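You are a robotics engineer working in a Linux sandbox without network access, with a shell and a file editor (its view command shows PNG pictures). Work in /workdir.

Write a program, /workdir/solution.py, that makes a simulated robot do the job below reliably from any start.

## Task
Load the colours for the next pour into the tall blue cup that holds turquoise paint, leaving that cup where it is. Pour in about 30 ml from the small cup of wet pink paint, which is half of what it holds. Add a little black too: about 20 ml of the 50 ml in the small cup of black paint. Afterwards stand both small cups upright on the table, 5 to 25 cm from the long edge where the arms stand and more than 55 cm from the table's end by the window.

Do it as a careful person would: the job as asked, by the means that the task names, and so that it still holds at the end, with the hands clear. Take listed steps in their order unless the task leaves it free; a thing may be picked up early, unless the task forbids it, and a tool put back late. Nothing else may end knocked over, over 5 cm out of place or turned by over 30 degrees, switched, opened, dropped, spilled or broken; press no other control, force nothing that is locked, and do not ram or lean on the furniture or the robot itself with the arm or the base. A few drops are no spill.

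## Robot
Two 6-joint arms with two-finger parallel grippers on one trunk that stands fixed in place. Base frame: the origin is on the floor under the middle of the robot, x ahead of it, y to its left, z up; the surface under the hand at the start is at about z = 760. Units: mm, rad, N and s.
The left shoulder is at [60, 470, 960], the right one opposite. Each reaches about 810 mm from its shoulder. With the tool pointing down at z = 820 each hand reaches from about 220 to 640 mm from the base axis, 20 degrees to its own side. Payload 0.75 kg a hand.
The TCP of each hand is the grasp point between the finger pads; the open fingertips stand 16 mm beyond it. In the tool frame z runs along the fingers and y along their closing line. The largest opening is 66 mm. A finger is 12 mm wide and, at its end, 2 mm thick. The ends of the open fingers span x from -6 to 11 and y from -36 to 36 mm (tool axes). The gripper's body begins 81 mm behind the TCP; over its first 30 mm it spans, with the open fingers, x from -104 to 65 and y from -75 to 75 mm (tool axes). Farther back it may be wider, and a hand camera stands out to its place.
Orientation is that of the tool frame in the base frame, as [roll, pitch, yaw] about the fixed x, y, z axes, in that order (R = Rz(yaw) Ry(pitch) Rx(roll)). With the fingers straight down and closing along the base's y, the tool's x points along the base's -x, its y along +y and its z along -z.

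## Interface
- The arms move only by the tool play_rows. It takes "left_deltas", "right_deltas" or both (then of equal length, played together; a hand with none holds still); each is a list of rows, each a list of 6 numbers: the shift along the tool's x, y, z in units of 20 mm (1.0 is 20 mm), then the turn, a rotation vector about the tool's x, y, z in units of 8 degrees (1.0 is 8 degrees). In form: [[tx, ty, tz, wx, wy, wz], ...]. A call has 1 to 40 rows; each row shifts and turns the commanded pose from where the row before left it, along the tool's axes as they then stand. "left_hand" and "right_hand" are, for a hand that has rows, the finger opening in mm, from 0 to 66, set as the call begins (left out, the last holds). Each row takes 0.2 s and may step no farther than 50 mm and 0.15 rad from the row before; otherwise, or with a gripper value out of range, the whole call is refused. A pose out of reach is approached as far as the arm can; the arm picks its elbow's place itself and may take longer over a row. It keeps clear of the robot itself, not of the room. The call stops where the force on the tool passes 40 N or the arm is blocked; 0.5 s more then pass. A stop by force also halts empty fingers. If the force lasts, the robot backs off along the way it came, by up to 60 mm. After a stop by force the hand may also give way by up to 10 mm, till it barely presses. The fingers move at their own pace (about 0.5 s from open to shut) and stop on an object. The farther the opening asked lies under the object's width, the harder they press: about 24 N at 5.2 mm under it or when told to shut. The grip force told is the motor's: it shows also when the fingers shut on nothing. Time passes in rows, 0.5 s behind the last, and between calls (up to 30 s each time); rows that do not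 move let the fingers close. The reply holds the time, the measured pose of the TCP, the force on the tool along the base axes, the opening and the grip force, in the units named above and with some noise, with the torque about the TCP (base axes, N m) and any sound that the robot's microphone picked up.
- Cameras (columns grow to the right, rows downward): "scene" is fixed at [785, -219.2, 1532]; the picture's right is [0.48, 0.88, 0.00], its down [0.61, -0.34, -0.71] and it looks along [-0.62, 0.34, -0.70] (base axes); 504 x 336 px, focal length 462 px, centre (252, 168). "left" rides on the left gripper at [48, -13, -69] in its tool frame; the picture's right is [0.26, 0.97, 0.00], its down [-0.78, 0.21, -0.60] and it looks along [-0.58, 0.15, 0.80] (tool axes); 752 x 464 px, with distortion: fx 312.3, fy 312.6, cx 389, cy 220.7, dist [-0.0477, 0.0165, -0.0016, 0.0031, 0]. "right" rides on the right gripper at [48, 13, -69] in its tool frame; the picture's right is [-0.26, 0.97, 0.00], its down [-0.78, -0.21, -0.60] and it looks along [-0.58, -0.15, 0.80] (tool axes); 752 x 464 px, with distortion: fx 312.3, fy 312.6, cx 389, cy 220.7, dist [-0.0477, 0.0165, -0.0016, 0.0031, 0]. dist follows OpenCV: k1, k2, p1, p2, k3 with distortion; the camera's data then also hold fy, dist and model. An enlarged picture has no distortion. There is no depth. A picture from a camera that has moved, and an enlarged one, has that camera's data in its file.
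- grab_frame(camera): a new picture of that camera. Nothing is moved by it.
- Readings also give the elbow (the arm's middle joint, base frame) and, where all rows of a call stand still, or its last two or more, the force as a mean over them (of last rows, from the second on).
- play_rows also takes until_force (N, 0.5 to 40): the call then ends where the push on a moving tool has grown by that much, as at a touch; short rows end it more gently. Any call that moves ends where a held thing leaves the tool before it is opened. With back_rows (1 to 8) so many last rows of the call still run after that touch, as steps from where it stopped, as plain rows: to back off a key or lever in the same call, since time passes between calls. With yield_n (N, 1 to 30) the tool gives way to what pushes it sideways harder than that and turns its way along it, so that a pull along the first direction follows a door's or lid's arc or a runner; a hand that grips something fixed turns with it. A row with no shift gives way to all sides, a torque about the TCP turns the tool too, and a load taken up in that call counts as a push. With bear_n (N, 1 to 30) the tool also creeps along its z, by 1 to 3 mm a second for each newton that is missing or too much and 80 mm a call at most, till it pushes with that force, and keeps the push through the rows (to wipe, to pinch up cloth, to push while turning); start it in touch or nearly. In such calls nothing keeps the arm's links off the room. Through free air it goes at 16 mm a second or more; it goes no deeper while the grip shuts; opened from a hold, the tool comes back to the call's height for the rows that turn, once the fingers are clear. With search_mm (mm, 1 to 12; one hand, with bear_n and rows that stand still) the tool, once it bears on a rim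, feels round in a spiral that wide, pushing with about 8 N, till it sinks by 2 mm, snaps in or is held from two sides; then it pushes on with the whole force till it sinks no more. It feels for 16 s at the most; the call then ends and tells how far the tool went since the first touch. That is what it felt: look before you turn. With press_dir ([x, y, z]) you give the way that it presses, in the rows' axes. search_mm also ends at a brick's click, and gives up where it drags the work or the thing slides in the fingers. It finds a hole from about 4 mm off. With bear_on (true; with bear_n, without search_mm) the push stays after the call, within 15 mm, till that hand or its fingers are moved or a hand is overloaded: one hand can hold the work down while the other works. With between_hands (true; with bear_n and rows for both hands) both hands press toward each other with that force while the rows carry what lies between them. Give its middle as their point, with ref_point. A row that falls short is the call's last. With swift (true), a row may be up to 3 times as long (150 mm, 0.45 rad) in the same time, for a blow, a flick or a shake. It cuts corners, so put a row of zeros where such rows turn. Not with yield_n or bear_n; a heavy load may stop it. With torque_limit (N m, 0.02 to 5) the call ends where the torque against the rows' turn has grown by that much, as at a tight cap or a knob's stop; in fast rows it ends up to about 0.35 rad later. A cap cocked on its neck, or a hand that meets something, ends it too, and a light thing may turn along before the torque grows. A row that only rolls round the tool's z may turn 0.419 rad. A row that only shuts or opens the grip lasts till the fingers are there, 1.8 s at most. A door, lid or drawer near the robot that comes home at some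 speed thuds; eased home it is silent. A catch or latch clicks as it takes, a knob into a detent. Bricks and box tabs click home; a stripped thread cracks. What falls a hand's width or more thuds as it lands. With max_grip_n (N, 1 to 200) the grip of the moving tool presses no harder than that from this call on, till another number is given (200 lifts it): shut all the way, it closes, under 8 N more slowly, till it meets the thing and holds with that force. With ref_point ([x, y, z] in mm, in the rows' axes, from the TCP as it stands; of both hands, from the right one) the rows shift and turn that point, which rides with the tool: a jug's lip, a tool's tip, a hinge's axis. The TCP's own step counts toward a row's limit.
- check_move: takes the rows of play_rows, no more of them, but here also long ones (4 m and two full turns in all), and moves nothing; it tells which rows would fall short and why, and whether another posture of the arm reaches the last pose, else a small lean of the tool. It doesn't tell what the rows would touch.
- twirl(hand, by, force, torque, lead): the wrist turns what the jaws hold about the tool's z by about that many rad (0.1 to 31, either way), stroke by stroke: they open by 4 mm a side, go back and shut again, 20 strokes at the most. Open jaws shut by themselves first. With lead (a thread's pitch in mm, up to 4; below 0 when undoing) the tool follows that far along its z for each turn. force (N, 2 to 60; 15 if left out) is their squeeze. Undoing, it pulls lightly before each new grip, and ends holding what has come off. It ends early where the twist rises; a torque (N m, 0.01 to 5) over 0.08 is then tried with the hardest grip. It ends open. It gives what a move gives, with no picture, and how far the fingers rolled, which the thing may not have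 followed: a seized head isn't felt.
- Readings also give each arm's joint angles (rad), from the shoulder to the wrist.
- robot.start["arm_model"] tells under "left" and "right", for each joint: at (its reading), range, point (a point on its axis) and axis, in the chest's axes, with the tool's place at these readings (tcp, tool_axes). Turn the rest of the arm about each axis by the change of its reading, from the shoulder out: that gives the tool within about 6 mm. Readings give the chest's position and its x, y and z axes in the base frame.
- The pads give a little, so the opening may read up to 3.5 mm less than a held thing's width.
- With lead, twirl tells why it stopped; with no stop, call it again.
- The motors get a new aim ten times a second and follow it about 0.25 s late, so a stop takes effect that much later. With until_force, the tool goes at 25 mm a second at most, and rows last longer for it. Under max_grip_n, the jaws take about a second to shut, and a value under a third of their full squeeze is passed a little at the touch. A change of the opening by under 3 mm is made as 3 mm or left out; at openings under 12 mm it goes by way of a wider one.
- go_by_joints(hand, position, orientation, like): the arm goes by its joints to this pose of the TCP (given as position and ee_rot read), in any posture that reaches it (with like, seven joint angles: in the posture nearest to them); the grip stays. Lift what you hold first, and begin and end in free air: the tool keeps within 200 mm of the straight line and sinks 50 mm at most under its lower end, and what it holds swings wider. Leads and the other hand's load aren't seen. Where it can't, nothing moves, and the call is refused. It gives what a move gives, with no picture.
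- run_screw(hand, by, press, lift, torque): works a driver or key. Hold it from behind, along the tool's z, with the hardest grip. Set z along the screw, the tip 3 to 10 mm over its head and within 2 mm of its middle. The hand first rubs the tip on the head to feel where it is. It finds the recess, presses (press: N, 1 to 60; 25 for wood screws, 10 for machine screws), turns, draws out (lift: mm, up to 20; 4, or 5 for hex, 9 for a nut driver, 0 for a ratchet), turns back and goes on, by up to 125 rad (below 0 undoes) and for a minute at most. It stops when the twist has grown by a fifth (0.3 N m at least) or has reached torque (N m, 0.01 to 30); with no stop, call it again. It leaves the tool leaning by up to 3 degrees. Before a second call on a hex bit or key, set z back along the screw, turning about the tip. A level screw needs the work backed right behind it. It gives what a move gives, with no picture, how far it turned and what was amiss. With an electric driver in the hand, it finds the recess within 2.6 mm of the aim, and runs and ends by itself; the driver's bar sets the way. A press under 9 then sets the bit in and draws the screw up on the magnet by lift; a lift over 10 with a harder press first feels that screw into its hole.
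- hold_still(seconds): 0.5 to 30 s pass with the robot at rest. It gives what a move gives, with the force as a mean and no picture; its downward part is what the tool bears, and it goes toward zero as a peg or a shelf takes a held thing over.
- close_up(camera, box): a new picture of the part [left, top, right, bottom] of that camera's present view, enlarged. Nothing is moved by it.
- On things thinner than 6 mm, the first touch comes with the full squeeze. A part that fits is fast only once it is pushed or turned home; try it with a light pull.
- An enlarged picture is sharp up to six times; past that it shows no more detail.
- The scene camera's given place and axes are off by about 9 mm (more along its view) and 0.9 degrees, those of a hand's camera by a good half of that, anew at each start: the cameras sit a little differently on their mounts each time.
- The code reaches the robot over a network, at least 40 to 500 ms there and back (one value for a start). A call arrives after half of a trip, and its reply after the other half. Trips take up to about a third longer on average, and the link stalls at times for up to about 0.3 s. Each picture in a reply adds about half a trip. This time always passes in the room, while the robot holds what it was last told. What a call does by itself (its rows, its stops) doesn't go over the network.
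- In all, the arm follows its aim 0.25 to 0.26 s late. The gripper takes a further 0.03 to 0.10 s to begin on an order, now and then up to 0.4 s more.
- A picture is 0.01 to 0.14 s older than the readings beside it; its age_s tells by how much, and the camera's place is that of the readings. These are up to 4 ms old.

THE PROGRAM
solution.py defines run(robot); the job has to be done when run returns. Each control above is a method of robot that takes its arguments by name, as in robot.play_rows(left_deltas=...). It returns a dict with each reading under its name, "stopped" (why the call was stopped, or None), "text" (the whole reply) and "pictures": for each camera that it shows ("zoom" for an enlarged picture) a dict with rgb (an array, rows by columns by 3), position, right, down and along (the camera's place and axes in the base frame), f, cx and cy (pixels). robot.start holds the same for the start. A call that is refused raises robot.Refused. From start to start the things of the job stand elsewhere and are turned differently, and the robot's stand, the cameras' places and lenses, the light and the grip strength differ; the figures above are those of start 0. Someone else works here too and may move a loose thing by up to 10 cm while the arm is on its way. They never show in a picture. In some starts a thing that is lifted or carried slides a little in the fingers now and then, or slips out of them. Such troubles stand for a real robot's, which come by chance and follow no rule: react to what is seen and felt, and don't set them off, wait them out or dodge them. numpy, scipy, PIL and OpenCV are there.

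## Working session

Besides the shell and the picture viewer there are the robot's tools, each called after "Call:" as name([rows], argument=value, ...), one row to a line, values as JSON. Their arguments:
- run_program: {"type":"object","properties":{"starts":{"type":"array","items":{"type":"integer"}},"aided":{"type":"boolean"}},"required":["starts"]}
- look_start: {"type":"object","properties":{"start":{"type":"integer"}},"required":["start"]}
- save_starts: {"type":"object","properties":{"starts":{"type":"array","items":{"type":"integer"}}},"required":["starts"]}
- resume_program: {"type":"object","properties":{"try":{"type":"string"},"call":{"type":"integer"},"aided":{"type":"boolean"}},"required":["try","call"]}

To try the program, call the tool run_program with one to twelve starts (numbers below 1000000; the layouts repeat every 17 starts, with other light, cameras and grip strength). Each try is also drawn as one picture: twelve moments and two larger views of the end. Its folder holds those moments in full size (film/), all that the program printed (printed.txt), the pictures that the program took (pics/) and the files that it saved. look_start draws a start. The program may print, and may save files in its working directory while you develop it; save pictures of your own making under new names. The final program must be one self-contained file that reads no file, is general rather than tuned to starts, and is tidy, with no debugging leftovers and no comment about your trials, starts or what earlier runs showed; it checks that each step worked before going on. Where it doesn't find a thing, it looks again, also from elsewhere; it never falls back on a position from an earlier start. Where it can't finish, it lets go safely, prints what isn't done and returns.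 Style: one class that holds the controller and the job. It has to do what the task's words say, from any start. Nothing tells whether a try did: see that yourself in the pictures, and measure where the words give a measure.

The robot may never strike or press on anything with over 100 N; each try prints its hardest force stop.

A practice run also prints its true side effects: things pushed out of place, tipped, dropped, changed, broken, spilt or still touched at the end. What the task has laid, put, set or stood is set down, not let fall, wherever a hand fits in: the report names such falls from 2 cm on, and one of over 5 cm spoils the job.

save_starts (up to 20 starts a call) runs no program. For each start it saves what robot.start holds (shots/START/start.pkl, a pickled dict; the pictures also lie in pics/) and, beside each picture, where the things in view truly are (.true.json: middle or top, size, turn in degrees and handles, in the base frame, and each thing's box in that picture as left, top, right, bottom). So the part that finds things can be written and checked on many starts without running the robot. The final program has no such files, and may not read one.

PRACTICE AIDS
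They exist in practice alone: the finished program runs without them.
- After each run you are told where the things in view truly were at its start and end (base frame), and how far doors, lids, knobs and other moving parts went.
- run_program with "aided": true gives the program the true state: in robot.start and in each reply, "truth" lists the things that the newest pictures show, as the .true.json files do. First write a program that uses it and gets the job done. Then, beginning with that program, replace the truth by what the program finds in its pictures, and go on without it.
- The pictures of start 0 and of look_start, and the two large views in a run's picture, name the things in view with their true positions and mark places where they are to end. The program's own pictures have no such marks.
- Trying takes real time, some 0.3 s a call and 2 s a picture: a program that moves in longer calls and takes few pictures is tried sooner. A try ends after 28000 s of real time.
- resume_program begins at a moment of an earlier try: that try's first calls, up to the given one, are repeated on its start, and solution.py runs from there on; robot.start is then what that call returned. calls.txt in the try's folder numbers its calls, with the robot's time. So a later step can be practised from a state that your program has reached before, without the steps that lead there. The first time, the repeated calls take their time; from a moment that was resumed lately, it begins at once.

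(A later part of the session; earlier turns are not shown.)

```bash
cd /workdir; ls; ls dev runs tmp; cat dev/build.sh; wc -l dev/*.py; cat dev/p0_head.py dev/p1_arm.py
```

```text
dev
pics
runs
shots
solution.py
start0
tmp
dev:
__pycache__
build.sh
core.py
exp.py
f.py
fric.py
harness.py
kin.py
m.py
p0_head.py
p1_arm.py
p2a_pic.py
p2b_cups.py
p2c_survey.py
p3_plan.py
p4_job.py
q.sh
vis.py

runs:
002_start1
003_start0
004_start0
005_start0
006_start0
007_start1
007_start11
007_start12
007_start13
007_start3
007_start6
007_start7
007_start9
008_start0
008_start1
008_start10
008_start11
008_start2
008_start3
008_start4
008_start5
008_start6
008_start7
008_start8
008_start9
009_start10
009_start11
009_start12
009_start13
009_start14
009_start15
009_start16
009_start2
009_start4
009_start5
009_start6
009_start9
010_start0

tmp:
a.png
b.png
best.py
cam.py
feas.py
fing.py
fr.py
geo.py
lefts.png
mont.py
mont2.py
pl.py
rights.png
scenes0.png
scenes1.png
t1.py
t2.py
t3.py
t4.py
t5.py
t6.py
t7.py
t8.py
t9.py
tips.py
tr.py
tri.py
cd /workdir/dev; cat p0_head.py p1_arm.py $(ls p2*.py 2>/dev/null) p3_plan.py $(ls p4*.py 2>/dev/null) > core.py
   901 dev/core.py
    51 dev/exp.py
     5 dev/f.py
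    21 dev/fric.py
    55 dev/harness.py
    34 dev/kin.py
    10 dev/m.py
   152 dev/p0_head.py
   110 dev/p1_arm.py
   126 dev/p2a_pic.py
   134 dev/p2b_cups.py
   142 dev/p2c_survey.py
   156 dev/p3_plan.py
    81 dev/p4_job.py
   105 dev/vis.py
  2083 total
"""Pours measured amounts of pink and black paint into the tall blue cup.

Each small cup is gripped from the side with the hand camera above it, so that the camera
sees the paint's edge on the cup's wall. That edge tells how much has been poured.
"""
import itertools
from types import SimpleNamespace

import cv2
import numpy as np
from scipy.optimize import brentq, least_squares
from scipy.spatial.transform import Rotation

UP = np.array([0.0, 0.0, 1.0])
TABLE_Z = 760.0

# Cups: outer radius at the rim, outer radius at the foot, height (mm).
CUPS = {"pink": (31.0, 21.0, 60.0), "black": (28.0, 19.0, 55.0),
        "blue": (44.0, 31.0, 110.0), "white": (41.0, 28.0, 95.0)}
WALL, FLOOR = 0.6, 1.0
AMOUNTS = {"pink": 30.0, "black": 20.0}    # ml to pour, in this order
FROM_EDGE = (50.0, 250.0)                  # where the small cups are to stand
FROM_END = 550.0

# The arm: link lengths, and the upper arm's lean at zero. Angles have the right arm's signs.
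UPPER_ARM, FOREARM, WRIST, LEAN = 305.9, 300.0, 200.0, 0.1958
# How far a joint's command has to lead the joint before it moves down or up (rad).
LEAD_DOWN = np.array([-4, -24, -18, -5, -1, -5]) / 1000
LEAD_UP = np.array([4, -4, 0, 5, 8, 5]) / 1000
STAND = np.array([[-220.0, -620.0, 770.0], [180.0, 620.0, 838.0]])    # the plate under the arms
CLUTTER_HEIGHT = 250.0
MAP_CORNER, MAP_CELL, MAP_SHAPE = np.array([-900.0, -100.0]), 5.0, (360, 180)    # along and across the table
LOOKOUT_Z = 1110.0
SURE = 0.75                                # of a cup in a picture
PARKED = np.array([220.0, 0.0, 150.0])    # from the shoulder

OPEN = 66.0
GRIP_FORCE = 10.0
GRIP_DEPTH = 25.0                          # of the TCP under the rim
PAD_MIDDLE = 4.5                           # of the fingers along the tool's x
CARRY_HEIGHT = 150.0                       # of a carried cup's foot over the table
LIP_PAST_MIDDLE = 0.0
POUR_GAP = 20.0                            # between the blue rim and what is over it
TILTS = np.radians([0, 10, 20, 30, 38, 46, 54, 62, 68])


class PaintLoader:
    """Controller and job."""

    class Trouble(Exception):
        """A step didn't work."""

    def __init__(self, robot):
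        self.robot = robot
        self.state = dict(robot.start)
        chest = np.array(self.state["chest position"])
        model = self.state["arm_model"]
        self.shoulder = {hand: chest + model[hand]["point"][1] for hand in model}
        self.limits = np.array(model["right"]["range"])[[0, 1, 3, 4, 5, 6]].T
        self.command = {hand: self.reading(hand) for hand in model}
        self.level = {hand: np.eye(3) for hand in model}    # turns a hand's reading into its true axes
        self.mount = {hand: np.zeros(3) for hand in model}    # its camera's true place less the told one
        self.mount_sure = dict.fromkeys(model, 0.5)
        self.shift = np.zeros(3)    # brings what the scene camera sees to where the hands find it
        self.rims = {}              # cup: middle of its rim
        self.table = None           # its long edge, and the place of its end along that
        self.clutter = None         # distance to the tall things, on a grid over the table
        self.grip = None            # how a cup is held
        self.held_at_first = {}     # ml in a small cup before any pouring
        self.poured = dict.fromkeys(AMOUNTS, 0.0)

    # ------------------------------------------------------------------ geometry

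    @staticmethod
    def turn(axis, angle):
        """Rotation matrices about the base's x (0), y (1) or z (2)."""
        angle = np.asarray(angle, float)
        vector = angle.reshape(-1, 1) * np.eye(3)[axis]
        return Rotation.from_rotvec(vector).as_matrix().reshape(angle.shape + (3, 3))

    @staticmethod
    def heading(angle):
        angle = np.asarray(angle, float)
        return np.stack([np.cos(angle), np.sin(angle), np.zeros_like(angle)], -1)

    @staticmethod
    def unit(vector):
        return vector / (np.linalg.norm(vector, axis=-1, keepdims=True) + 1e-12)

    @staticmethod
    def grid(*axes):
        return np.stack(np.meshgrid(*axes, indexing="ij"), -1).reshape(-1, len(axes))

    def onto(self, a, b):
        """The smallest rotation that takes direction a to direction b."""
        cross = np.cross(a, b)
        angle = np.arctan2(np.linalg.norm(cross), a @ b)
        return Rotation.from_rotvec(self.unit(cross) * angle).as_matrix()

    def inverse(self, hand, places, axes, branch):
        """Joint angles for tool poses; branch is the sign of the wrist's bend."""
        reach = places - WRIST * axes[..., 2] - self.shoulder[hand]
        span = np.linalg.norm(reach, axis=-1)
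        swing = np.arctan2(reach[..., 1], reach[..., 0])
        bend = np.arccos(np.clip((span**2 - UPPER_ARM**2 - FOREARM**2) / (2 * UPPER_ARM * FOREARM), -1, 1))
        lean = (np.arctan2(np.hypot(reach[..., 0], reach[..., 1]), reach[..., 2])
                - np.arctan2(FOREARM * np.sin(bend), UPPER_ARM + FOREARM * np.cos(bend)))
        rest = np.swapaxes(self.turn(2, swing) @ self.turn(1, lean + bend), -1, -2) @ axes
        return np.stack([swing, lean - LEAN, bend + LEAN,
                         np.arctan2(branch * rest[..., 1, 2], branch * rest[..., 0, 2]),
                         branch * np.arccos(np.clip(rest[..., 2, 2], -1, 1)),
                         np.arctan2(branch * rest[..., 2, 1], -branch * rest[..., 2, 0])], -1)

    def forward(self, hand, q):
        """TCP, tool axes and elbow for joint angles."""
        swing = self.turn(2, q[..., 0])
        elbow = self.shoulder[hand] + UPPER_ARM * (swing @ self.turn(1, q[..., 1] + LEAN))[..., 2]
        forearm = swing @ self.turn(1, q[..., 1] + q[..., 2])
        axes = forearm @ self.turn(2, q[..., 3]) @ self.turn(1, q[..., 4]) @ self.turn(2, q[..., 5])
        return elbow + FOREARM * forearm[..., 2] + WRIST * axes[..., 2], axes, elbow

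    @staticmethod
    def bore(kind, depth):
        """Inner radius of a cup at a depth under its rim."""
        top, foot, height = CUPS[kind]
        return top - WALL - (top - foot) * depth / height

    def volume(self, kind, depth, tilt=0.0):
        """Millilitres in a cup whose axis meets the paint's surface that far under the rim."""
        bottom = CUPS[kind][2] - FLOOR
        layers = (np.arange(200) + 0.5) * bottom / 200
        radius = self.bore(kind, layers)
        dry = np.clip((depth - layers) / np.tan(max(tilt, 0.02)) / radius, -1, 1)
        return np.mean(radius**2 * (np.arccos(dry) - dry * np.sqrt(1 - dry**2))) * bottom / 1000

    def depth_of(self, kind, millilitres, tilt=0.0):
        return brentq(lambda depth: self.volume(kind, depth, tilt) - np.clip(millilitres, 1, 85), -200, 200)

    def tilt_keeping(self, kind, millilitres):
        """The tilt at which so much paint stays behind the lip."""
        lip = self.bore(kind, 0)
        return brentq(lambda tilt: self.volume(kind, lip * np.tan(tilt), tilt) - np.clip(millilitres, 3, 85), 0.03, 1.5)

    def shore(self, kind, depth, slope, count=96):
        """The paint's edge in the cup's frame. Its surface sinks by slope (x, y) for each mm from the axis."""
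        top, foot, height = CUPS[kind]
        rays = self.heading(np.arange(count) * 2 * np.pi / count)
        sink, depth = np.asarray(slope) @ rays[:, :2].T, np.asarray(depth)[..., None]
        deep = np.clip((depth + sink * self.bore(kind, 0)) / (1 + sink * (top - foot) / height), 0, height - FLOOR)
        radius = np.minimum(self.bore(kind, deep), (height - FLOOR - depth) / np.maximum(sink, 1e-3))
        return rays * radius[..., None] - deep[..., None] * UP

    # ------------------------------------------------------------------ the arms

    def act(self, name, **arguments):
        try:
            reply = getattr(self.robot, name)(**arguments)
        except self.robot.Refused as refusal:
            raise self.Trouble(f"{name} was refused: {refusal}") from None
        self.state.update(reply)
        return reply

    def reading(self, hand):
        return (np.array(self.state[hand + "_position"], float),
                Rotation.from_euler("xyz", self.state[hand + "_ee_rot"]).as_matrix())

    def pose(self, hand):
        place, axes = self.reading(hand)
        return place, self.level[hand] @ axes

    def branch(self, hand):
        return 1 if self.state[hand + "_joint angles"][5] >= 0 else -1

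    @staticmethod
    def rows(start, places, axes):
        """The steps of play_rows that lead from a pose through these poses."""
        places = np.concatenate([start[0][None], places])
        axes = np.concatenate([start[1][None], axes])
        back = np.swapaxes(axes[:-1], 1, 2)
        shifts = (back @ np.diff(places, axis=0)[..., None])[..., 0]
        turns = np.degrees(Rotation.from_matrix(back @ axes[1:]).as_rotvec())
        return np.hstack([shifts / 20, turns / 8]).tolist()

    def play(self, hand, rows, **options):
        for first in range(0, len(rows), 40):
            reply = self.act("play_rows", **{hand + "_deltas": rows[first:first + 40]}, **options)
            if reply["stopped"] or "out of reach" in reply["text"]:
                self.command[hand] = self.reading(hand)
                raise self.Trouble(f"the {hand} hand didn't get there: {reply['stopped'] or 'out of reach'}")

    def follow(self, hand, places, axes, speed=100.0, spin=25.0):
        """Moves through poses at so many mm and degrees a second, leading each joint by its friction."""
        here = self.reading(hand)
        places = np.concatenate([here[0][None], np.reshape(places, (-1, 3))])
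        axes = np.concatenate([here[1][None], self.level[hand].T @ np.reshape(axes, (-1, 3, 3))])
        turns = Rotation.from_matrix(np.swapaxes(axes[:-1], 1, 2) @ axes[1:]).as_rotvec()
        seconds = np.maximum(np.linalg.norm(np.diff(places, axis=0), axis=1) / speed,
                             np.degrees(np.linalg.norm(turns, axis=1)) / spin)
        seconds = np.concatenate([[0], np.cumsum(seconds + 1e-6)])
        count = int(np.ceil(seconds[-1] / 0.2)) + 1
        pace = np.minimum(np.minimum(np.arange(count), np.arange(count)[::-1]) + 1, 2)
        at = np.interp(np.cumsum(pace) / pace.sum() * seconds[-1], seconds, np.arange(len(seconds)))
        leg = np.minimum(at.astype(int), len(turns) - 1)
        part = (at - leg)[:, None]
        branch = self.branch(hand)
        wanted = self.inverse(hand, places[leg] + part * (places[leg + 1] - places[leg]),
                              axes[leg] @ Rotation.from_rotvec(part * turns[leg]).as_matrix(), branch)
        before = self.inverse(hand, *here, branch)
        lead = np.clip(self.inverse(hand, *self.command[hand], branch) - before, -0.08, 0.08)
        commands = []
        for q in wanted:
            needed = np.where(q > before, np.maximum(lead, LEAD_UP), np.minimum(lead, LEAD_DOWN))
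            lead = lead + (needed - lead) * np.minimum(np.abs(q - before) / 0.004, 0.7)
            commands.append(q + lead)
            before = q
        places, axes, _ = self.forward(hand, np.array(commands))
        rows = self.rows(self.command[hand], places, axes)
        self.command[hand] = (places[-1], axes[-1])
        self.play(hand, rows)

    def settle(self, hand, place, axes, within=2.0, tries=4):
        """Corrects what the soft joints have left over."""
        for _ in range(tries):
            here, facing = self.pose(hand)
            off = Rotation.from_matrix(facing.T @ axes).magnitude()
            if np.linalg.norm(here - place) < within and off < 0.006 * within:
                return
            self.follow(hand, place, axes, speed=40.0)

    def swing(self, hand, place, axes, branch=1, detour=True):
        """Takes an empty hand to a pose high over the table, in any posture."""
        self.level[hand] = np.eye(3)
        q = self.inverse(hand, place, axes, branch) * ([-1, 1, 1, -1, 1, -1] if hand == "left" else 1)
        try:
            reply = self.act("go_by_joints", hand=hand, position=place.tolist(), like=np.insert(q, 2, 0).tolist(),
                             orientation=Rotation.from_matrix(axes).as_euler("xyz").tolist())
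        except self.Trouble:
            if not detour:
                raise
            angles = [self.inverse(hand, *pose, 1)[0] for pose in (self.reading(hand), (place, axes))]
            midway = self.turn(2, np.mean(angles))
            self.swing(hand, self.shoulder[hand] + midway @ PARKED, midway @ self.turn(1, np.pi), detour=False)
            return self.swing(hand, place, axes, branch, detour=False)
        self.command[hand] = self.reading(hand) if reply["stopped"] else (place, axes)
        if reply["stopped"]:
            raise self.Trouble(f"the {hand} arm was stopped: {reply['stopped']}")

    def park(self, hand):
        place, axes = self.shoulder[hand] + PARKED, self.turn(1, np.pi)
        if np.linalg.norm(self.pose(hand)[0] - place) > 30:
            self.swing(hand, place, axes)

    def make_way(self, hand):
        for other in set(self.shoulder) - {hand}:
            self.park(other)

    def fingers(self, hand, opening, rows=4):
        self.play(hand, [[0.0] * 6] * rows, **{hand + "_hand": float(opening)}, max_grip_n=GRIP_FORCE)

    def wait(self, seconds):
        self.act("hold_still", seconds=float(seconds))
```

```bash
cd /workdir; cat dev/p2a_pic.py dev/p2b_cups.py
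```

```text
    # ------------------------------------------------------------------ pictures

    def view(self, picture, camera):
        """A picture with its camera, put where that has been found to be."""
        u, _, v = np.linalg.svd([picture["right"], picture["down"], picture["along"]])
        view = SimpleNamespace(image=np.asarray(picture["rgb"], np.float32), lens=picture.get("dist"),
                               focal=np.array([picture["f"], picture.get("fy", picture["f"])]),
                               centre=np.array([picture["cx"], picture["cy"]]) - 0.5,
                               place=np.array(picture["position"], float), axes=u @ v)
        if camera == "scene":
            view.place += self.shift
        else:
            place, axes = self.reading(camera)
            offset = view.place - place + axes @ self.mount[camera]
            view.place = place + self.level[camera] @ offset
            view.axes = view.axes @ self.level[camera].T
        return view

    def look(self, camera):
        picture = self.act("grab_frame", camera=camera)["pictures"][camera]
        if camera != "scene" and self.mount_sure[camera] < 0.95 and self.state[camera + "_width"] > OPEN - 1:
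            self.find_mount(camera, self.view(picture, camera))
        return self.view(picture, camera)

    def find_mount(self, hand, view):
        """Finds where a hand's camera truly sits from the outline of the open fingertips."""
        tip = np.array([[-0.7, 33, 16], [9.3, 33, 16], [9.3, 34.6, 16]])
        ends = np.array([[tip[0], [-5.5, 33, -9]], tip[:2], [tip[2], [14.35, 45.4, -9]]])
        ends = np.concatenate([ends, ends * [1, -1, 1]])
        place, axes = self.pose(hand)
        outline = place + np.linspace(ends[:, 0], ends[:, 1], 14, axis=1)[:, 1:-1] @ axes.T
        pixels = self.project(view, outline)
        out = self.unit(pixels[:, -1] - pixels[:, 0])[:, ::-1] * [1, -1]
        middles = np.repeat(pixels.reshape(2, -1, 2).mean(1), 3, 0)
        out = np.repeat(out * np.sign((out * (pixels.mean(1) - middles)).sum(1))[:, None], 12, 0)
        light, offset = self.blur(view.image.max(-1), 1.0), np.zeros(3)
        for span, step, apart in ((12, 1.0, 3.0), (1.5, 0.25, 1.2)):
            offsets = offset + self.grid(*[np.arange(-span, span + 0.01, step)] * 3)
            pixels = self.project(view, outline.reshape(-1, 3) - offsets[:, None])
            outer, inner = self.sample(light, pixels + apart * out), self.sample(light, pixels - apart * out)
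            contrast = np.clip((outer - inner) / (outer + inner + 10), -0.2, 0.5)
            best = contrast.mean(1).argmax()
            offset, sure = offsets[best], np.mean(contrast[best] > 0.08)
        if sure > self.mount_sure[hand]:
            self.mount[hand], self.mount_sure[hand] = self.mount[hand] + offset @ axes, sure

    @staticmethod
    def project(view, points):
        local = (points - view.place) @ view.axes.T
        x, y = np.moveaxis(local[..., :2] / np.maximum(local[..., 2:], 1e-3), -1, 0)
        if view.lens is not None:
            k1, k2, p1, p2, k3 = view.lens
            r = np.minimum(x * x + y * y, 4)
            x, y = x * k + 2 * p1 * x * y + p2 * (r + 2 * x * x), y * k + p1 * (r + 2 * y * y) + 2 * p2 * x * y
        return np.clip(view.centre + view.focal * np.stack([x, y], -1), -1e4, 1e4)

    @staticmethod
    def within(view, pixels, margin=2):
        return ((pixels > margin) & (pixels < np.array(view.image.shape[1::-1]) - 1 - margin)).all(-1)

    @staticmethod
    def lookup(image, pixels):
        index = np.rint(pixels).astype(int)
        return image[np.clip(index[..., 1], 0, image.shape[0] - 1), np.clip(index[..., 0], 0, image.shape[1] - 1)]

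    @staticmethod
    def sample(image, pixels):
        return cv2.remap(image, pixels.astype(np.float32), None, cv2.INTER_LINEAR, borderMode=cv2.BORDER_REPLICATE)

    @staticmethod
    def blur(image, sigma):
        return cv2.GaussianBlur(image, (0, 0), sigma)

    def ring(self, centres, radius, count=32):
        return np.asarray(centres)[..., None, :] + radius * self.heading(np.arange(count) * 2 * np.pi / count)

    def normals(self, loop):
        return self.unit(np.roll(loop, -1, -2) - np.roll(loop, 1, -2))[..., ::-1] * [1, -1]

    def edge_field(self, view, sigma, floor=2.0):
        """The direction of the picture's edges as a doubled angle, of length near 1 where they are clear."""
        smooth = self.blur(view.image, max(0.6, sigma / 2))
        gx, gy = cv2.Sobel(smooth, -1, 1, 0) / 8, cv2.Sobel(smooth, -1, 0, 1) / 8
        tensor = self.blur(np.stack([gx * gx - gy * gy, 2 * gx * gy, gx * gx + gy * gy], -1).mean(2), sigma)
        return tensor[..., :2] / (tensor[..., 2:] + floor**2)

    def loop_score(self, view, field, loops):
        """How well each point of closed curves lies along an edge."""
        pixels = self.project(view, loops)
        nx, ny = np.moveaxis(self.normals(pixels), -1, 0)
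        edge = self.lookup(field, pixels)
        return (edge[..., 0] * (nx * nx - ny * ny) + edge[..., 1] * 2 * nx * ny) * self.within(view, pixels)

    def edges_near(self, view, smooth, loop, reach):
        """The strongest edge across each point of a closed curve: its pixel, normal and weight."""
        pixels = self.project(view, loop)
        normals = self.normals(pixels)[:, None]
        steps = np.linspace(-reach, reach, 41)
        across = pixels[:, None] + normals * steps[:, None]
        along = normals[..., ::-1] * [1, -1]
        change = sum(self.sample(smooth, across + normals / 2 + k * along)
                     - self.sample(smooth, across - normals / 2 + k * along) for k in (-2, 0, 2)) / 3
        strength = np.sqrt((change**2).mean(-1))
        best = (strength * np.exp(-0.5 * (steps / reach)**2)).argmax(1)
        each = np.arange(len(best))
        weight = np.clip(strength[each, best] / 3 - 0.3, 0, 1) * (best > 0) * (best < 40)
        return across[each, best], normals[:, 0], weight * self.within(view, pixels, reach)

    def fit_loops(self, view, loops, start, slack, reaches, usable=None):
        """Fits closed curves to edges. Returns their parameters and each curve's share that lies on an edge."""
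        smooth, values = self.blur(view.image, 1.0), np.array(start, float)
        for reach in reaches:
            curves = loops(values)
            found, normals, weight = map(np.concatenate, zip(*(self.edges_near(view, smooth, c, reach) for c in curves)))
            if usable is not None:
                weight = weight * self.lookup(usable, found)

            def misses(x):
                return ((self.project(view, np.concatenate(loops(x))) - found) * normals).sum(1)

            values = least_squares(lambda x: np.concatenate([misses(x) * weight, (x - start) / slack]), values,
                                   loss="cauchy", f_scale=0.8, x_scale=slack, max_nfev=20).x
        hits = (np.abs(misses(values)) < 1.3) & (weight > 0.3)
        return values, hits.reshape(len(curves), -1).mean(1)

    # ------------------------------------------------------------------ cups in pictures

    def tint(self, view, kind):
        """Where the picture has a cup's colour; the black paint's cup and the mixing cup are white."""
        r, g, b = np.moveaxis(self.blur(view.image, 0.8) + 4, -1, 0)
        pink = (r > 1.25 * g) & (b > 1.05 * g) & (r > b)
        blue = (b > 1.35 * r) & (g > 1.08 * r)
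        return {"pink": pink, "blue": blue}.get(kind, ~pink & ~blue & (r < 1.4 * b)).astype(np.float32)

    def spot(self, view, kind, around, span):
        """The likeliest rim of a standing cup within a span of a place: how sure it is (0 to 1), and its middle."""
        top, foot, height = CUPS[kind]
        step = max(top / 14, span / 250)
        middles = around + self.grid(*[np.arange(-span, span + 1, step)] * 2, [0])
        middles = middles[self.within(view, self.project(view, middles))]
        if self.table is not None:
            middles = middles[np.abs(self.on_table(middles)[:, 1] - 230) < 260]
        for other in set(self.rims) - {kind}:
            sight, rim = self.unit(middles - view.place), self.rims[other]
            middles = middles[np.linalg.norm(np.cross(sight, rim - view.place), axis=1) > 0.8 * CUPS[other][0]]
        tint = self.tint(view, kind)
        fill = self.lookup(tint, self.project(view, self.ring(middles, 0.8 * top, 8))).mean(-1)
        middles = middles[fill > 0.3]
        if not len(middles):
            return 0.0, around
        pixel = np.linalg.norm(middles.mean(0) - view.place) / view.focal[0]
        field = self.edge_field(view, max(0.7, 0.4 * step / pixel), 1.5)
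        middles = middles[np.argsort(-self.loop_score(view, field, self.ring(middles, top)).mean(-1))[:300]]
        sight = self.unit(middles - view.place)
        middles = np.concatenate([middles + sight * farther for farther in (-16, -8, 0, 8, 16)])
        rim = self.loop_score(view, field, self.ring(middles, top)).mean(-1)
        fill = self.lookup(tint, self.project(view, self.ring(middles, 0.8 * top, 16))).mean(-1)
        beyond = self.project(view, self.ring(middles, 1.5 * top, 16))
        if kind in ("pink", "blue"):
            score = 0.6 * rim + 0.4 * (fill - 0.5 * self.lookup(tint, beyond).mean(-1))
        else:
            bare = self.bare(view, self.front_strip())
            score = 0.55 * rim + 0.25 * self.lookup(bare, beyond).mean(-1) + 0.3 * self.contents(view, field, kind, middles) - 0.3 * (1 - fill)
        sight = middles[score.argmax()] - view.place
        return score.max(), view.place + sight * (around[2] - view.place[2]) / sight[2]

    def contents(self, view, field, kind, middles):
        """How clearly the paint's edge, or an empty cup's floor, shows through these rims."""
        top, _, height = CUPS[kind]
        best = np.zeros(len(middles))
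        for depth in np.arange(0.25, 0.8, 0.03) * height if kind == "black" else [height]:
            loops = self.ring(middles - depth * UP, self.bore(kind, depth))
            share = depth / (view.place[2] - loops[..., 2:])
            shown = np.linalg.norm(loops + share * (view.place - loops) - middles[:, None], axis=-1) < 0.85 * top
            best = np.maximum(best, (self.loop_score(view, field, loops) * shown).sum(1) / np.maximum(shown.sum(1), 10))
        return best

    def fit_rim(self, view, kind, rim, frame, span, use=None):
        """Finds a rim near where it is expected: its middle, how oval it is, and the share of it that was seen."""
        radius = CUPS[kind][0] - WALL / 2
        pixel = np.linalg.norm(rim - view.place) / view.focal[0]
        step = max(span / 8, pixel)
        shifts = self.grid(*[np.arange(-span, span + 0.1, step)] * 2, np.linspace(-15, 15, 13)) @ frame.T
        loops = (rim + shifts)[:, None] + self.ring(np.zeros(3), radius) @ frame.T
        score = self.loop_score(view, self.edge_field(view, max(1, 0.5 * step / pixel)), loops).mean(-1)
        circle = self.ring(np.zeros(3), radius, 96)
        reaches = np.maximum(np.array([1.5, 0.8, 0.3]) * step / pixel, [4, 3, 2])
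        values, hits = self.fit_loops(view, lambda x: [x[:3] + circle * [1 + x[3], 1 - x[3], 1] @ frame.T],
                                      np.append(rim + shifts[score.argmax()], 0), np.array([5, 5, 5, 0.02]), reaches)
        return values[:3], values[3], hits[0]

    def leaning(self, lean):
        return Rotation.from_rotvec(np.concatenate([lean, np.zeros_like(lean[..., :1])], -1)).as_matrix()

    def read_standing(self, view, kind, rim):
        """A standing cup from close above it: its rim's middle, how it seems to lean, and its millilitres."""
        rim, _, seen = self.fit_rim(view, kind, rim, np.eye(3), 12)
        if seen < 0.5:
            return None
        height = CUPS[kind][2]
        options = self.grid(*[np.arange(-0.14, 0.141, 0.02)] * 2, np.arange(0.22, 0.85, 0.012) * height)
        loops = rim + self.shore(kind, options[:, 2], [0, 0], 32) @ np.swapaxes(self.leaning(options[:, :2]), 1, 2)
        best = options[self.loop_score(view, self.edge_field(view, 1.0, 1.5), loops).mean(-1).argmax()]
        circle = self.ring(np.zeros(3), CUPS[kind][0] - WALL / 2, 96)

        def both(x):
            return x[:3] + np.array([circle, self.shore(kind, x[5], [0, 0])]) @ self.leaning(x[3:5]).T

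        values, hits = self.fit_loops(view, both, np.append(rim, best), np.array([5, 5, 5, 0.1, 0.1, 3]), (3, 2, 2))
        return SimpleNamespace(rim=values[:3], lean=self.leaning(values[3:5]), sure=hits.min(), loops=both(values),
                               paint=self.volume(kind, values[5]))

    def held(self, grip):
        """The held cup's rim and frame, by the hand's reading."""
        place, axes = self.pose(grip.hand)
        frame = axes @ grip.axes.T
        return place - frame @ grip.place, frame

    def track(self, grip, view):
        """Finds the rim of the held cup anew, since it may have slid in the fingers."""
        rim, frame = self.held(grip)
        found, grip.oval, seen = self.fit_rim(view, grip.kind, rim, frame, 8)
        if seen < 0.35:
            raise self.Trouble(f"the {grip.kind} cup isn't where it should be in the fingers")
        grip.place = grip.place - (found - rim) @ frame

    def read_held(self, grip, view, least, most):
        """The paint in the held cup: its millilitres, the slope of its surface in the cup, and how sure that is."""
        kind, (rim, frame) = grip.kind, self.held(grip)
        slope = frame[2, :2] / frame[2, 2]
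        tilt = np.arctan(np.linalg.norm(slope))

        def edge(x, count):
            points = self.shore(kind, x[..., 2], x[..., :2], count)
            squeeze = grip.oval * (1 + points[..., 2:] / CUPS[kind][2])
            return rim + points * (1 + squeeze * [1, -1, 0]) @ frame.T

        depths = np.arange(self.depth_of(kind, most, tilt), self.depth_of(kind, least, tilt), 0.6)
        options = self.grid(*[np.arange(-0.16, 0.161, 0.02) / np.cos(tilt)] * 2, depths) + [*slope, 0]
        best = options[self.loop_score(view, self.edge_field(view, 1.5, 1.0), edge(options, 48)).mean(-1).argmax()]
        values, hits = self.fit_loops(view, lambda x: [edge(x, 128)], best, np.array([0.1, 0.1, 3]), (4, 3, 2))
        return SimpleNamespace(paint=self.volume(kind, values[2], np.arctan(np.hypot(*values[:2]))),
                               slope=values[:2], sure=hits[0], loop=edge(values, 128))

    def blue_beside(self, grip, view):
        """The blue cup's rim from the arc that shows beside the held cup, or None."""
        rim, frame = self.held(grip)
        free = np.ones(view.image.shape[:2], np.uint8)
        cv2.fillPoly(free, [np.int32(self.project(view, rim + self.ring(np.zeros(3), CUPS[grip.kind][0] + 1.5) @ frame.T))], 0)
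        tint, radius = self.tint(view, "blue"), CUPS["blue"][0]
        middles = self.rims["blue"] + self.grid(*[np.arange(-120, 121, 2.5)] * 2, [0])
        inner, outer = (self.project(view, self.ring(middles, radius + off, 72)) for off in (-3, 3))
        shown = self.within(view, inner) & self.within(view, outer) & self.lookup(free, inner) & self.lookup(free, outer)
        arc = ((self.lookup(tint, inner) - self.lookup(tint, outer)) * shown).mean(-1)
        values, hits = self.fit_loops(view, lambda x: [self.ring(x, radius, 144)], middles[arc.argmax()],
                                      np.array([5, 5, 1.5]), (6, 4, 2), free)
        self.debug = arc.max(), hits[0]
        return values if min(arc.max(), hits[0]) > 0.17 else None
```

```bash
cd /workdir; cat dev/p2c_survey.py dev/p3_plan.py
```

```text
    # ------------------------------------------------------------------ the table

    def on_table(self, points):
        """Distances along the long edge, away from the window, and in from that edge."""
        return (points - self.table.origin) @ self.table.axes.T

    def from_table(self, places):
        return self.table.origin + np.asarray(places) @ self.table.axes

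    def bare(self, view, patch):
        """Where the picture has the colour of the table top, which most of a patch of points lies on."""
        colours = np.log(self.blur(view.image, 1.0) + 6)
        light = colours.mean(-1)
        hue = np.stack([colours[..., 0] - colours[..., 2], colours[..., 1] - light], -1)
        pixels = self.project(view, patch)
        pixels = pixels[self.within(view, pixels)]
        pixels = pixels[np.abs(self.lookup(hue, pixels)).max(-1) < 0.3]
        if len(pixels) < 10:
            return np.zeros_like(light)
        lights = self.lookup(light, pixels)
        pixels = pixels[lights > np.percentile(lights, 90) - 0.25]
        darker = np.median(self.lookup(light, pixels)) - light
        tinge = np.linalg.norm((hue - np.median(self.lookup(hue, pixels), 0)) * [1, 2], axis=-1)
        return (np.clip(3.5 - np.abs(darker) / 0.15, 0, 1) * np.clip(3 - tinge / 0.04, 0, 1)).astype(np.float32)

    def find_edge(self, view, rim):
        """Sets the table's long edge from the line between its top and the floor, on the robot's side of a cup."""
        foot = np.append(rim[:2], TABLE_Z)
        bare = self.bare(view, foot + self.grid(*[np.arange(-200, 201, 10.0)] * 2, [0]))
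        best = (0.0, 0.0, 0.0)
        distances, spread = np.arange(-20, 520, 2.0), np.arange(-600, 601, 15.0)
        for angle in np.radians(np.arange(-70, 70.1, 0.5)):
            points = foot + self.grid(-distances, spread) @ self.heading([angle, angle + np.pi / 2])
            pixels = self.project(view, points).reshape(len(distances), -1, 2)
            seen, top = self.within(view, pixels), self.lookup(bare, pixels)
            inner, outer = slice(0, -20), slice(20, None)
            step = np.minimum(top[inner], top[7:-13]) - np.maximum(top[13:-7], top[outer])
            length = 15 * (np.maximum(step, -0.2) * seen[inner] * seen[outer]).sum(1)
            length = np.convolve(length, np.ones(5) / 5, "same")
            best = max(best, (length.max(), angle, distances[length.argmax() + 10]))
        length, angle, distance = best
        if length > 150:
            self.table = SimpleNamespace(origin=foot - distance * self.heading(angle), end=None,
                                         axes=self.heading([angle + np.pi / 2, angle]))
        return length

    def lookout(self, along, hands, angles):
        """Pictures from high over the table's edge, with the hand turned by these angles, as its fingers hide much."""
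        offsets = self.grid(np.arange(-500, 501, 50.0), np.arange(-160, 101, 40.0))
        places = self.from_table(offsets + [along, 0])
        aim = self.from_table([along, 280]) - places
        axes = self.turn(2, np.arctan2(aim[:, 1], aim[:, 0])) @ self.turn(1, np.pi)
        places[:, 2] = LOOKOUT_Z
        options = []
        for hand in hands:
            ease = self.ease(SimpleNamespace(hand=hand, branch=1, kind=None), places[:, None], axes[:, None], False)
            merit = np.minimum(ease, 0.6) - np.hypot(*(offsets + [0, 80]).T) / 300
            options += [(merit[i], hand, i) for i in np.flatnonzero((ease > 0.2) & (places[:, 0] > 40))]
        for _, hand, i in sorted(options, reverse=True)[:40:8]:
            try:
                self.make_way(hand)
                self.swing(hand, places[i], axes[i])
                return self.align(self.pan(hand, angles))
            except self.Trouble as trouble:
                print(f"Looking from another place, as {trouble}.")
        return []

    def pan(self, hand, angles):
        place, axes = self.pose(hand)
        views = []
        for angle in angles:
            if angle:
                self.follow(hand, place, self.turn(2, angle) @ axes, spin=40.0)
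            views.append(self.look(hand))
        return views

    def align(self, views):
        """Turns a hand's pictures so that the cups known already lie where they show them."""
        seen, known = list(0.03 * np.eye(3)), list(0.03 * np.eye(3))
        for view, kind in itertools.product(views, set(self.rims) - {"white"}):
            sight = self.rims[kind] - view.place
            sure, rim = self.spot(view, kind, self.rims[kind], 0.13 * (sight @ sight) / abs(sight[2]))
            if sure > SURE:
                seen.append(self.unit(rim - view.place))
                known.append(self.unit(sight))
        turn = Rotation.align_vectors(known, seen)[0]
        for view in views if turn.magnitude() < 0.16 else []:
            view.axes = view.axes @ turn.as_matrix().T
        return views

    def find_cups(self, views, kinds):
        """Notes those of the cups that some picture shows clearly."""
        for kind in kinds:
            around = np.array([450.0, 0.0, TABLE_Z + CUPS[kind][2]])
            sure, rim = max((self.spot(view, kind, around, 850) for view in views), key=lambda s: s[0], default=(0, 0))
            if sure > SURE - 0.1 * (kind == "white"):
                self.rims[kind] = rim

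    def front_strip(self):
        return self.from_table(self.grid(np.arange(-900, 601, 20.0), np.arange(30, 400, 20.0)))

    def find_end(self, view):
        """Sets the table's end by the window: the last line toward it with table top on its near side only."""
        bare = self.bare(view, self.front_strip())
        alongs, inwards = np.arange(-1500, -100, 3.0), np.arange(20, 700, 10.0)
        best = (0.0, None)
        for skew in np.arange(-0.1, 0.101, 0.01):
            places = self.grid(alongs, inwards)
            places[:, 0] += skew * (places[:, 1] - 150)
            pixels = self.project(view, self.from_table(places)).reshape(len(alongs), -1, 2)
            seen = self.within(view, pixels)
            top = self.lookup(bare, pixels) * seen
            length = 10 * (np.maximum(np.minimum(top[7:], top[5:-2]) - np.maximum(top[2:-5], top[:-7]), 0) * seen[:-7]).sum(1)
            beyond = np.array([top[max(i - 70, 0):i + 1].mean() for i in range(len(length))])
            length = np.convolve(length * np.clip(1 - 4 * beyond, 0, 1), np.ones(3) / 3, "same")
            best = max(best, (length.max(), alongs[length.argmax()] + 10.5), key=lambda b: b[0])
        if best[0] > 200:
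            self.table.end = best[1]
        return best

    def map_clutter(self, views):
        """Takes for tall whatever no picture shows as table top, cloth or cup, if it is broader than a stir stick."""
        places = MAP_CORNER + MAP_CELL * self.grid(*map(np.arange, MAP_SHAPE))
        points = self.from_table(places)
        flat, hidden = places[:, 1] < 30, np.zeros(len(places), bool)
        for view in views:
            pixels, sight = self.project(view, points), view.place - points
            colours = self.blur(view.image, 0.8)
            cloth = ((colours[..., 2] > 1.75 * colours[..., 0]) & (colours[..., 2] > 1.4 * colours[..., 1]))
            seen = self.within(view, pixels) & (self.unit(sight)[:, 2] > 0.42)
            flat |= seen & self.lookup((self.bare(view, self.front_strip()) > 0.5) | cloth, pixels)
            for kind, rim in self.rims.items():
                for height in np.linspace(0, CUPS[kind][2], 5):
                    passing = points + sight * height / sight[:, 2:]
                    hidden |= seen & (np.hypot(*(passing - rim)[:, :2].T) < CUPS[kind][0] + 8)
        flat, hidden = flat.reshape(MAP_SHAPE), hidden.reshape(MAP_SHAPE)
        disc = cv2.getStructuringElement(cv2.MORPH_ELLIPSE, (9, 9))
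        tall = cv2.morphologyEx((~flat & ~hidden).astype(np.uint8), cv2.MORPH_OPEN, disc)
        tall |= cv2.dilate(tall, disc, iterations=2) & hidden & ~flat
        self.clutter = MAP_CELL * cv2.distanceTransform(1 - tall, cv2.DIST_L2, 5)
        self.debug = flat, hidden, tall

    # ------------------------------------------------------------------ planning

    @staticmethod
    def hand_balls(opening):
        """The gripper as balls in the tool frame: x, y, z, radius. The fingers come first."""
        finger = [(1, 12, 5), (5, -5, 9), (10, -28, 14), (16, -52, 20), (14, -72, 20)]
        balls = [(PAD_MIDDLE, side * (opening / 2 + out), z, r) for side in (-1, 1) for out, z, r in finger]
        balls += [(x, y, -96, 20) for x in (-18, 25) for y in (-57, -20, 20, 57)]
        balls += [(48, 0, -82, 24), (-82, -10, -104, 26), (-82, 10, -104, 26), (-45, 0, -130, 28),
                  (0, 0, -140, 40), (0, 0, -WRIST, 40)]
        return np.array(balls, float)

    def cup_balls(self, grip):
        """The held cup's wall as small balls in the tool frame."""
        top, foot, height = CUPS[grip.kind]
        share, angle = self.grid(np.linspace(0, 1, 4), np.arange(12) * np.pi / 6).T
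        wall = (top + (foot - top) * share)[:, None] * self.heading(angle) - np.outer(share * height, UP)
        return np.column_stack([(wall - grip.place) @ grip.axes, np.ones(len(wall))])

    def planned_grip(self, kind, hand, slope, branch):
        """A grip: the tool's place and axes in the cup's frame, whose origin is the rim's middle."""
        c, s = np.cos(slope), np.sin(slope)
        axes = np.array([[s, 0, c], [0, -1, 0], [c, 0, -s]])
        return SimpleNamespace(kind=kind, hand=hand, branch=branch, axes=axes, oval=0.0,
                               place=-GRIP_DEPTH * UP - PAD_MIDDLE * axes[:, 0])

    @staticmethod
    def holding(grip, rims, frames):
        """Tool poses that put the cup's rim and frame there."""
        places = rims + frames @ grip.place
        return places, np.broadcast_to(frames @ grip.axes, places.shape + (3,))

    def room(self, points, radii, ignore):
        """How far these balls stay from the robot's stand, the cups and the clutter."""
        gap = np.linalg.norm(np.maximum(np.maximum(STAND[0] - points, points - STAND[1]), 0), axis=-1)
        posts = [(rim, CUPS[kind][0]) for kind, rim in self.rims.items() if kind not in ignore]
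        posts += [(shoulder, 100.0) for shoulder in self.shoulder.values()]
        for top, radius in posts:
            aside = np.hypot(points[..., 0] - top[0], points[..., 1] - top[1]) - radius
            gap = np.minimum(gap, np.hypot(np.maximum(aside, 0), np.maximum(points[..., 2] - top[2], 0)))
        if self.clutter is not None:
            aside = self.lookup(self.clutter, (self.on_table(points) - MAP_CORNER)[..., ::-1] / MAP_CELL)
            gap = np.minimum(gap, np.hypot(aside, np.maximum(points[..., 2] - TABLE_Z - CLUTTER_HEIGHT, 0)))
        return (gap - radii).min(-1)

    def ease(self, grip, places, axes, loaded, ignore=()):
        """How comfortable paths (..., poses) are: under 0 impossible, 1 with room to spare everywhere."""
        q = self.inverse(grip.hand, places, axes, grip.branch)
        free = np.minimum(q - self.limits[0], self.limits[1] - q).min(-1)
        ease = np.minimum((free - 0.08) / 0.35, (np.abs(q[..., 4]) - 0.18) / 0.35)
        ease = np.minimum(ease, (q[..., 2] - LEAN - 0.25) / 0.5).min(-1)
        ease = np.where(np.abs(np.diff(q, axis=-2)).max((-1, -2), initial=0) > 1.6, -1.0, ease)
        possible = ease > 0
        balls = np.vstack([self.hand_balls(54), self.cup_balls(grip)]) if loaded else self.hand_balls(OPEN)
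        places, axes = places[possible], axes[possible]
        wrist = places - WRIST * axes[..., 2]
        elbow = self.forward(grip.hand, q[possible])[2]
        forearm = wrist[..., None, :] + np.array([[0.2], [0.4], [0.6]]) * (elbow - wrist)[..., None, :]
        points = np.concatenate([places[..., None, :] + balls[:, :3] @ np.swapaxes(axes, -1, -2), forearm], -2)
        gap = self.room(points, np.append(balls[:, 3], [30] * 3), (grip.kind, *ignore)).min(-1)
        ease[possible] = np.minimum(ease[possible], np.maximum((gap - 6) / 30, -0.5))
        return np.minimum(ease, 1 + 0.1 * (ease - 1))

    def approach(self, grip, rim, yaw):
        """Poses of the open hand on its way to a standing cup, from high over it to round it."""
        frames = self.turn(2, yaw)[..., None, :, :]
        stages = np.array([[-15, 0, 270], [-15, 0, 150], [-22, 0, 58], [-26, 0, 4], [0, 0, 0]], float)
        places, axes = self.holding(grip, rim[..., None, :] + (frames @ stages[..., None])[..., 0], frames)
        reach = (places - WRIST * axes[..., 2] - self.shoulder[grip.hand])[..., 0, :]
        out = np.linalg.norm(reach[..., :2], axis=-1, keepdims=True)
        excess = np.maximum(out - np.sqrt(550**2 - reach[..., 2:]**2), 0)
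        places[..., 0, :2] -= reach[..., :2] / out * excess
        return places, axes

    def carry(self, grip, start, yaw, end, end_yaw):
        """Poses that take an upright cup from one place and yaw to another at carrying height."""
        share = np.linspace(0, 1, 9)
        rims = start + share[:, None] * (end - start)
        rims[:, 2] = TABLE_Z + CARRY_HEIGHT + CUPS[grip.kind][2]
        turned = (end_yaw - yaw + np.pi) % (2 * np.pi) - np.pi
        return self.holding(grip, rims, self.turn(2, yaw + share * turned))

    def pouring(self, grip, blue, yaw, side, tilts):
        """Poses that tilt the cup over the blue one; side is the lip's angle in the cup's frame."""
        lip = CUPS[grip.kind][0] * self.heading(side)
        balls = np.vstack([self.hand_balls(54), self.cup_balls(grip)])
        frames = self.turn(1, TILTS) @ self.turn(2, -side)
        points = (grip.place + balls[:, :3] @ grip.axes.T - lip) @ np.swapaxes(frames, 1, 2)
        aside = np.maximum(np.hypot(points[..., 0] + LIP_PAST_MIDDLE, points[..., 1]) - CUPS["blue"][0] - 5, 0)
        over = (balls[:, 3] + POUR_GAP)**2 - aside**2
        heights = np.where(over > 0, np.sqrt(np.abs(over)) - points[..., 2], 0).max(1)
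        heights = np.interp(tilts, TILTS, np.maximum.accumulate(heights[::-1])[::-1])
        way = np.asarray(yaw + side)[..., None]
        frames = self.turn(2, way) @ self.turn(1, tilts) @ self.turn(2, -side)
        lips = blue + LIP_PAST_MIDDLE * self.heading(way) + heights[:, None] * UP
        return self.holding(grip, lips - frames @ lip, frames)

    def plan_pour(self, grip, rim, yaws, merits):
        """The best way to pour from a cup taken up at one of these yaws: merit, yaw, pouring yaw, side."""
        blue, options = self.rims["blue"], []
        turns = np.radians(np.arange(-180, 180, 5))
        for side in np.radians([-120, -105, -90, -75, -45, -30, -15, 0, 15, 30, 45, 75, 90, 105, 120]):
            ease = self.ease(grip, *self.pouring(grip, blue, turns, side, TILTS), True, ["blue"])
            for i, j in itertools.product(np.flatnonzero(merits > 0), np.flatnonzero(ease > 0)):
                turned = abs((turns[j] - yaws[i] + np.pi) % (2 * np.pi) - np.pi)
                worst = min(merits[i], ease[j])
                merit = np.sqrt(worst) + 0.1 * (merits[i] + ease[j]) - 0.05 * turned - 0.1 * abs(side)
                options.append((merit, worst, yaws[i], turns[j], side))
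        best = None
        for merit, worst, yaw, turn, side in sorted(options, reverse=True)[:400]:
            if best and merit <= best[0]:
                break
            places, axes = self.carry(grip, rim, yaw, blue - CUPS[grip.kind][0] * self.heading(turn + side), turn)
            ease = self.ease(grip, places[None], axes[None], True)[0]
            if ease > 0:
                merit -= max(np.sqrt(worst) - np.sqrt(ease), 0)
                best = max(best or (-np.inf,), (merit, yaw, turn, side))
        return best

    def plan_pick(self, kind):
        """The best grip and yaw for taking up a cup in order to pour from it."""
        rim, plans = self.rims[kind], []
        yaws = np.radians(np.arange(-180, 180, 7.5))
        for hand, slope, branch in itertools.product(self.shoulder, (46, 52, 58), (1, -1)):
            grip = self.planned_grip(kind, hand, np.radians(slope), branch)
            merits = self.ease(grip, *self.approach(grip, rim, yaws), False)
            plan = self.plan_pour(grip, rim, yaws, merits) if merits.max() > 0 else None
            if plan:
                plans.append((plan[0] - 0.01 * abs(slope - 52), grip, *plan[1:]))
        return sorted(plans, key=lambda plan: -plan[0])


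    def plan_place(self, grip, home):
        """The best free place and yaw for standing the held cup where it is wanted."""
        rim, frame = self.held(grip)
        yaw = np.arctan2(frame[1, 0], frame[0, 0])
        least = self.table.end + FROM_END
        options = self.grid(least + np.arange(30, 700, 20.0), np.arange(FROM_EDGE[0] + 25, FROM_EDGE[1] - 24, 15.0),
                            yaw + np.radians(np.arange(-165, 166, 15)))
        rims = self.from_table(options[:, :2])
        rims[:, 2] = home[2]
        nearest = np.min([np.hypot(*(rims - other)[:, :2].T) - CUPS[kind][0]
                          for kind, other in self.rims.items() if kind != grip.kind], 0) - CUPS[grip.kind][0]
        merit = (0.6 * np.minimum((options[:, 0] - least) / 80, 1) + 0.4 * np.minimum(nearest / 70, 1)
                 + 0.4 * np.minimum((100 - np.abs(options[:, 1] - np.mean(FROM_EDGE))) / 50, 1)
                 - np.linalg.norm(rims - home, axis=1) / 2000 - 0.06 * np.abs(options[:, 2] - yaw))
        rims, yaws, merit = rims[nearest > 25], options[nearest > 25, 2], merit[nearest > 25]
        ease = self.ease(grip, *self.approach(grip, rims, yaws), False)
        best = None
        for i in np.argsort(-merit - np.sqrt(np.clip(ease, 0, 1)) + 9 * (ease <= 0))[:200]:
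            places, axes = self.carry(grip, rim, yaw, rims[i], yaws[i])
            worst = min(ease[i], self.ease(grip, places[None], axes[None], True, ["blue"])[0], 1)
            if worst > 0 and (best is None or merit[i] + np.sqrt(worst) > best[0]):
                best = (merit[i] + np.sqrt(worst), rims[i], yaws[i])
        return best
```

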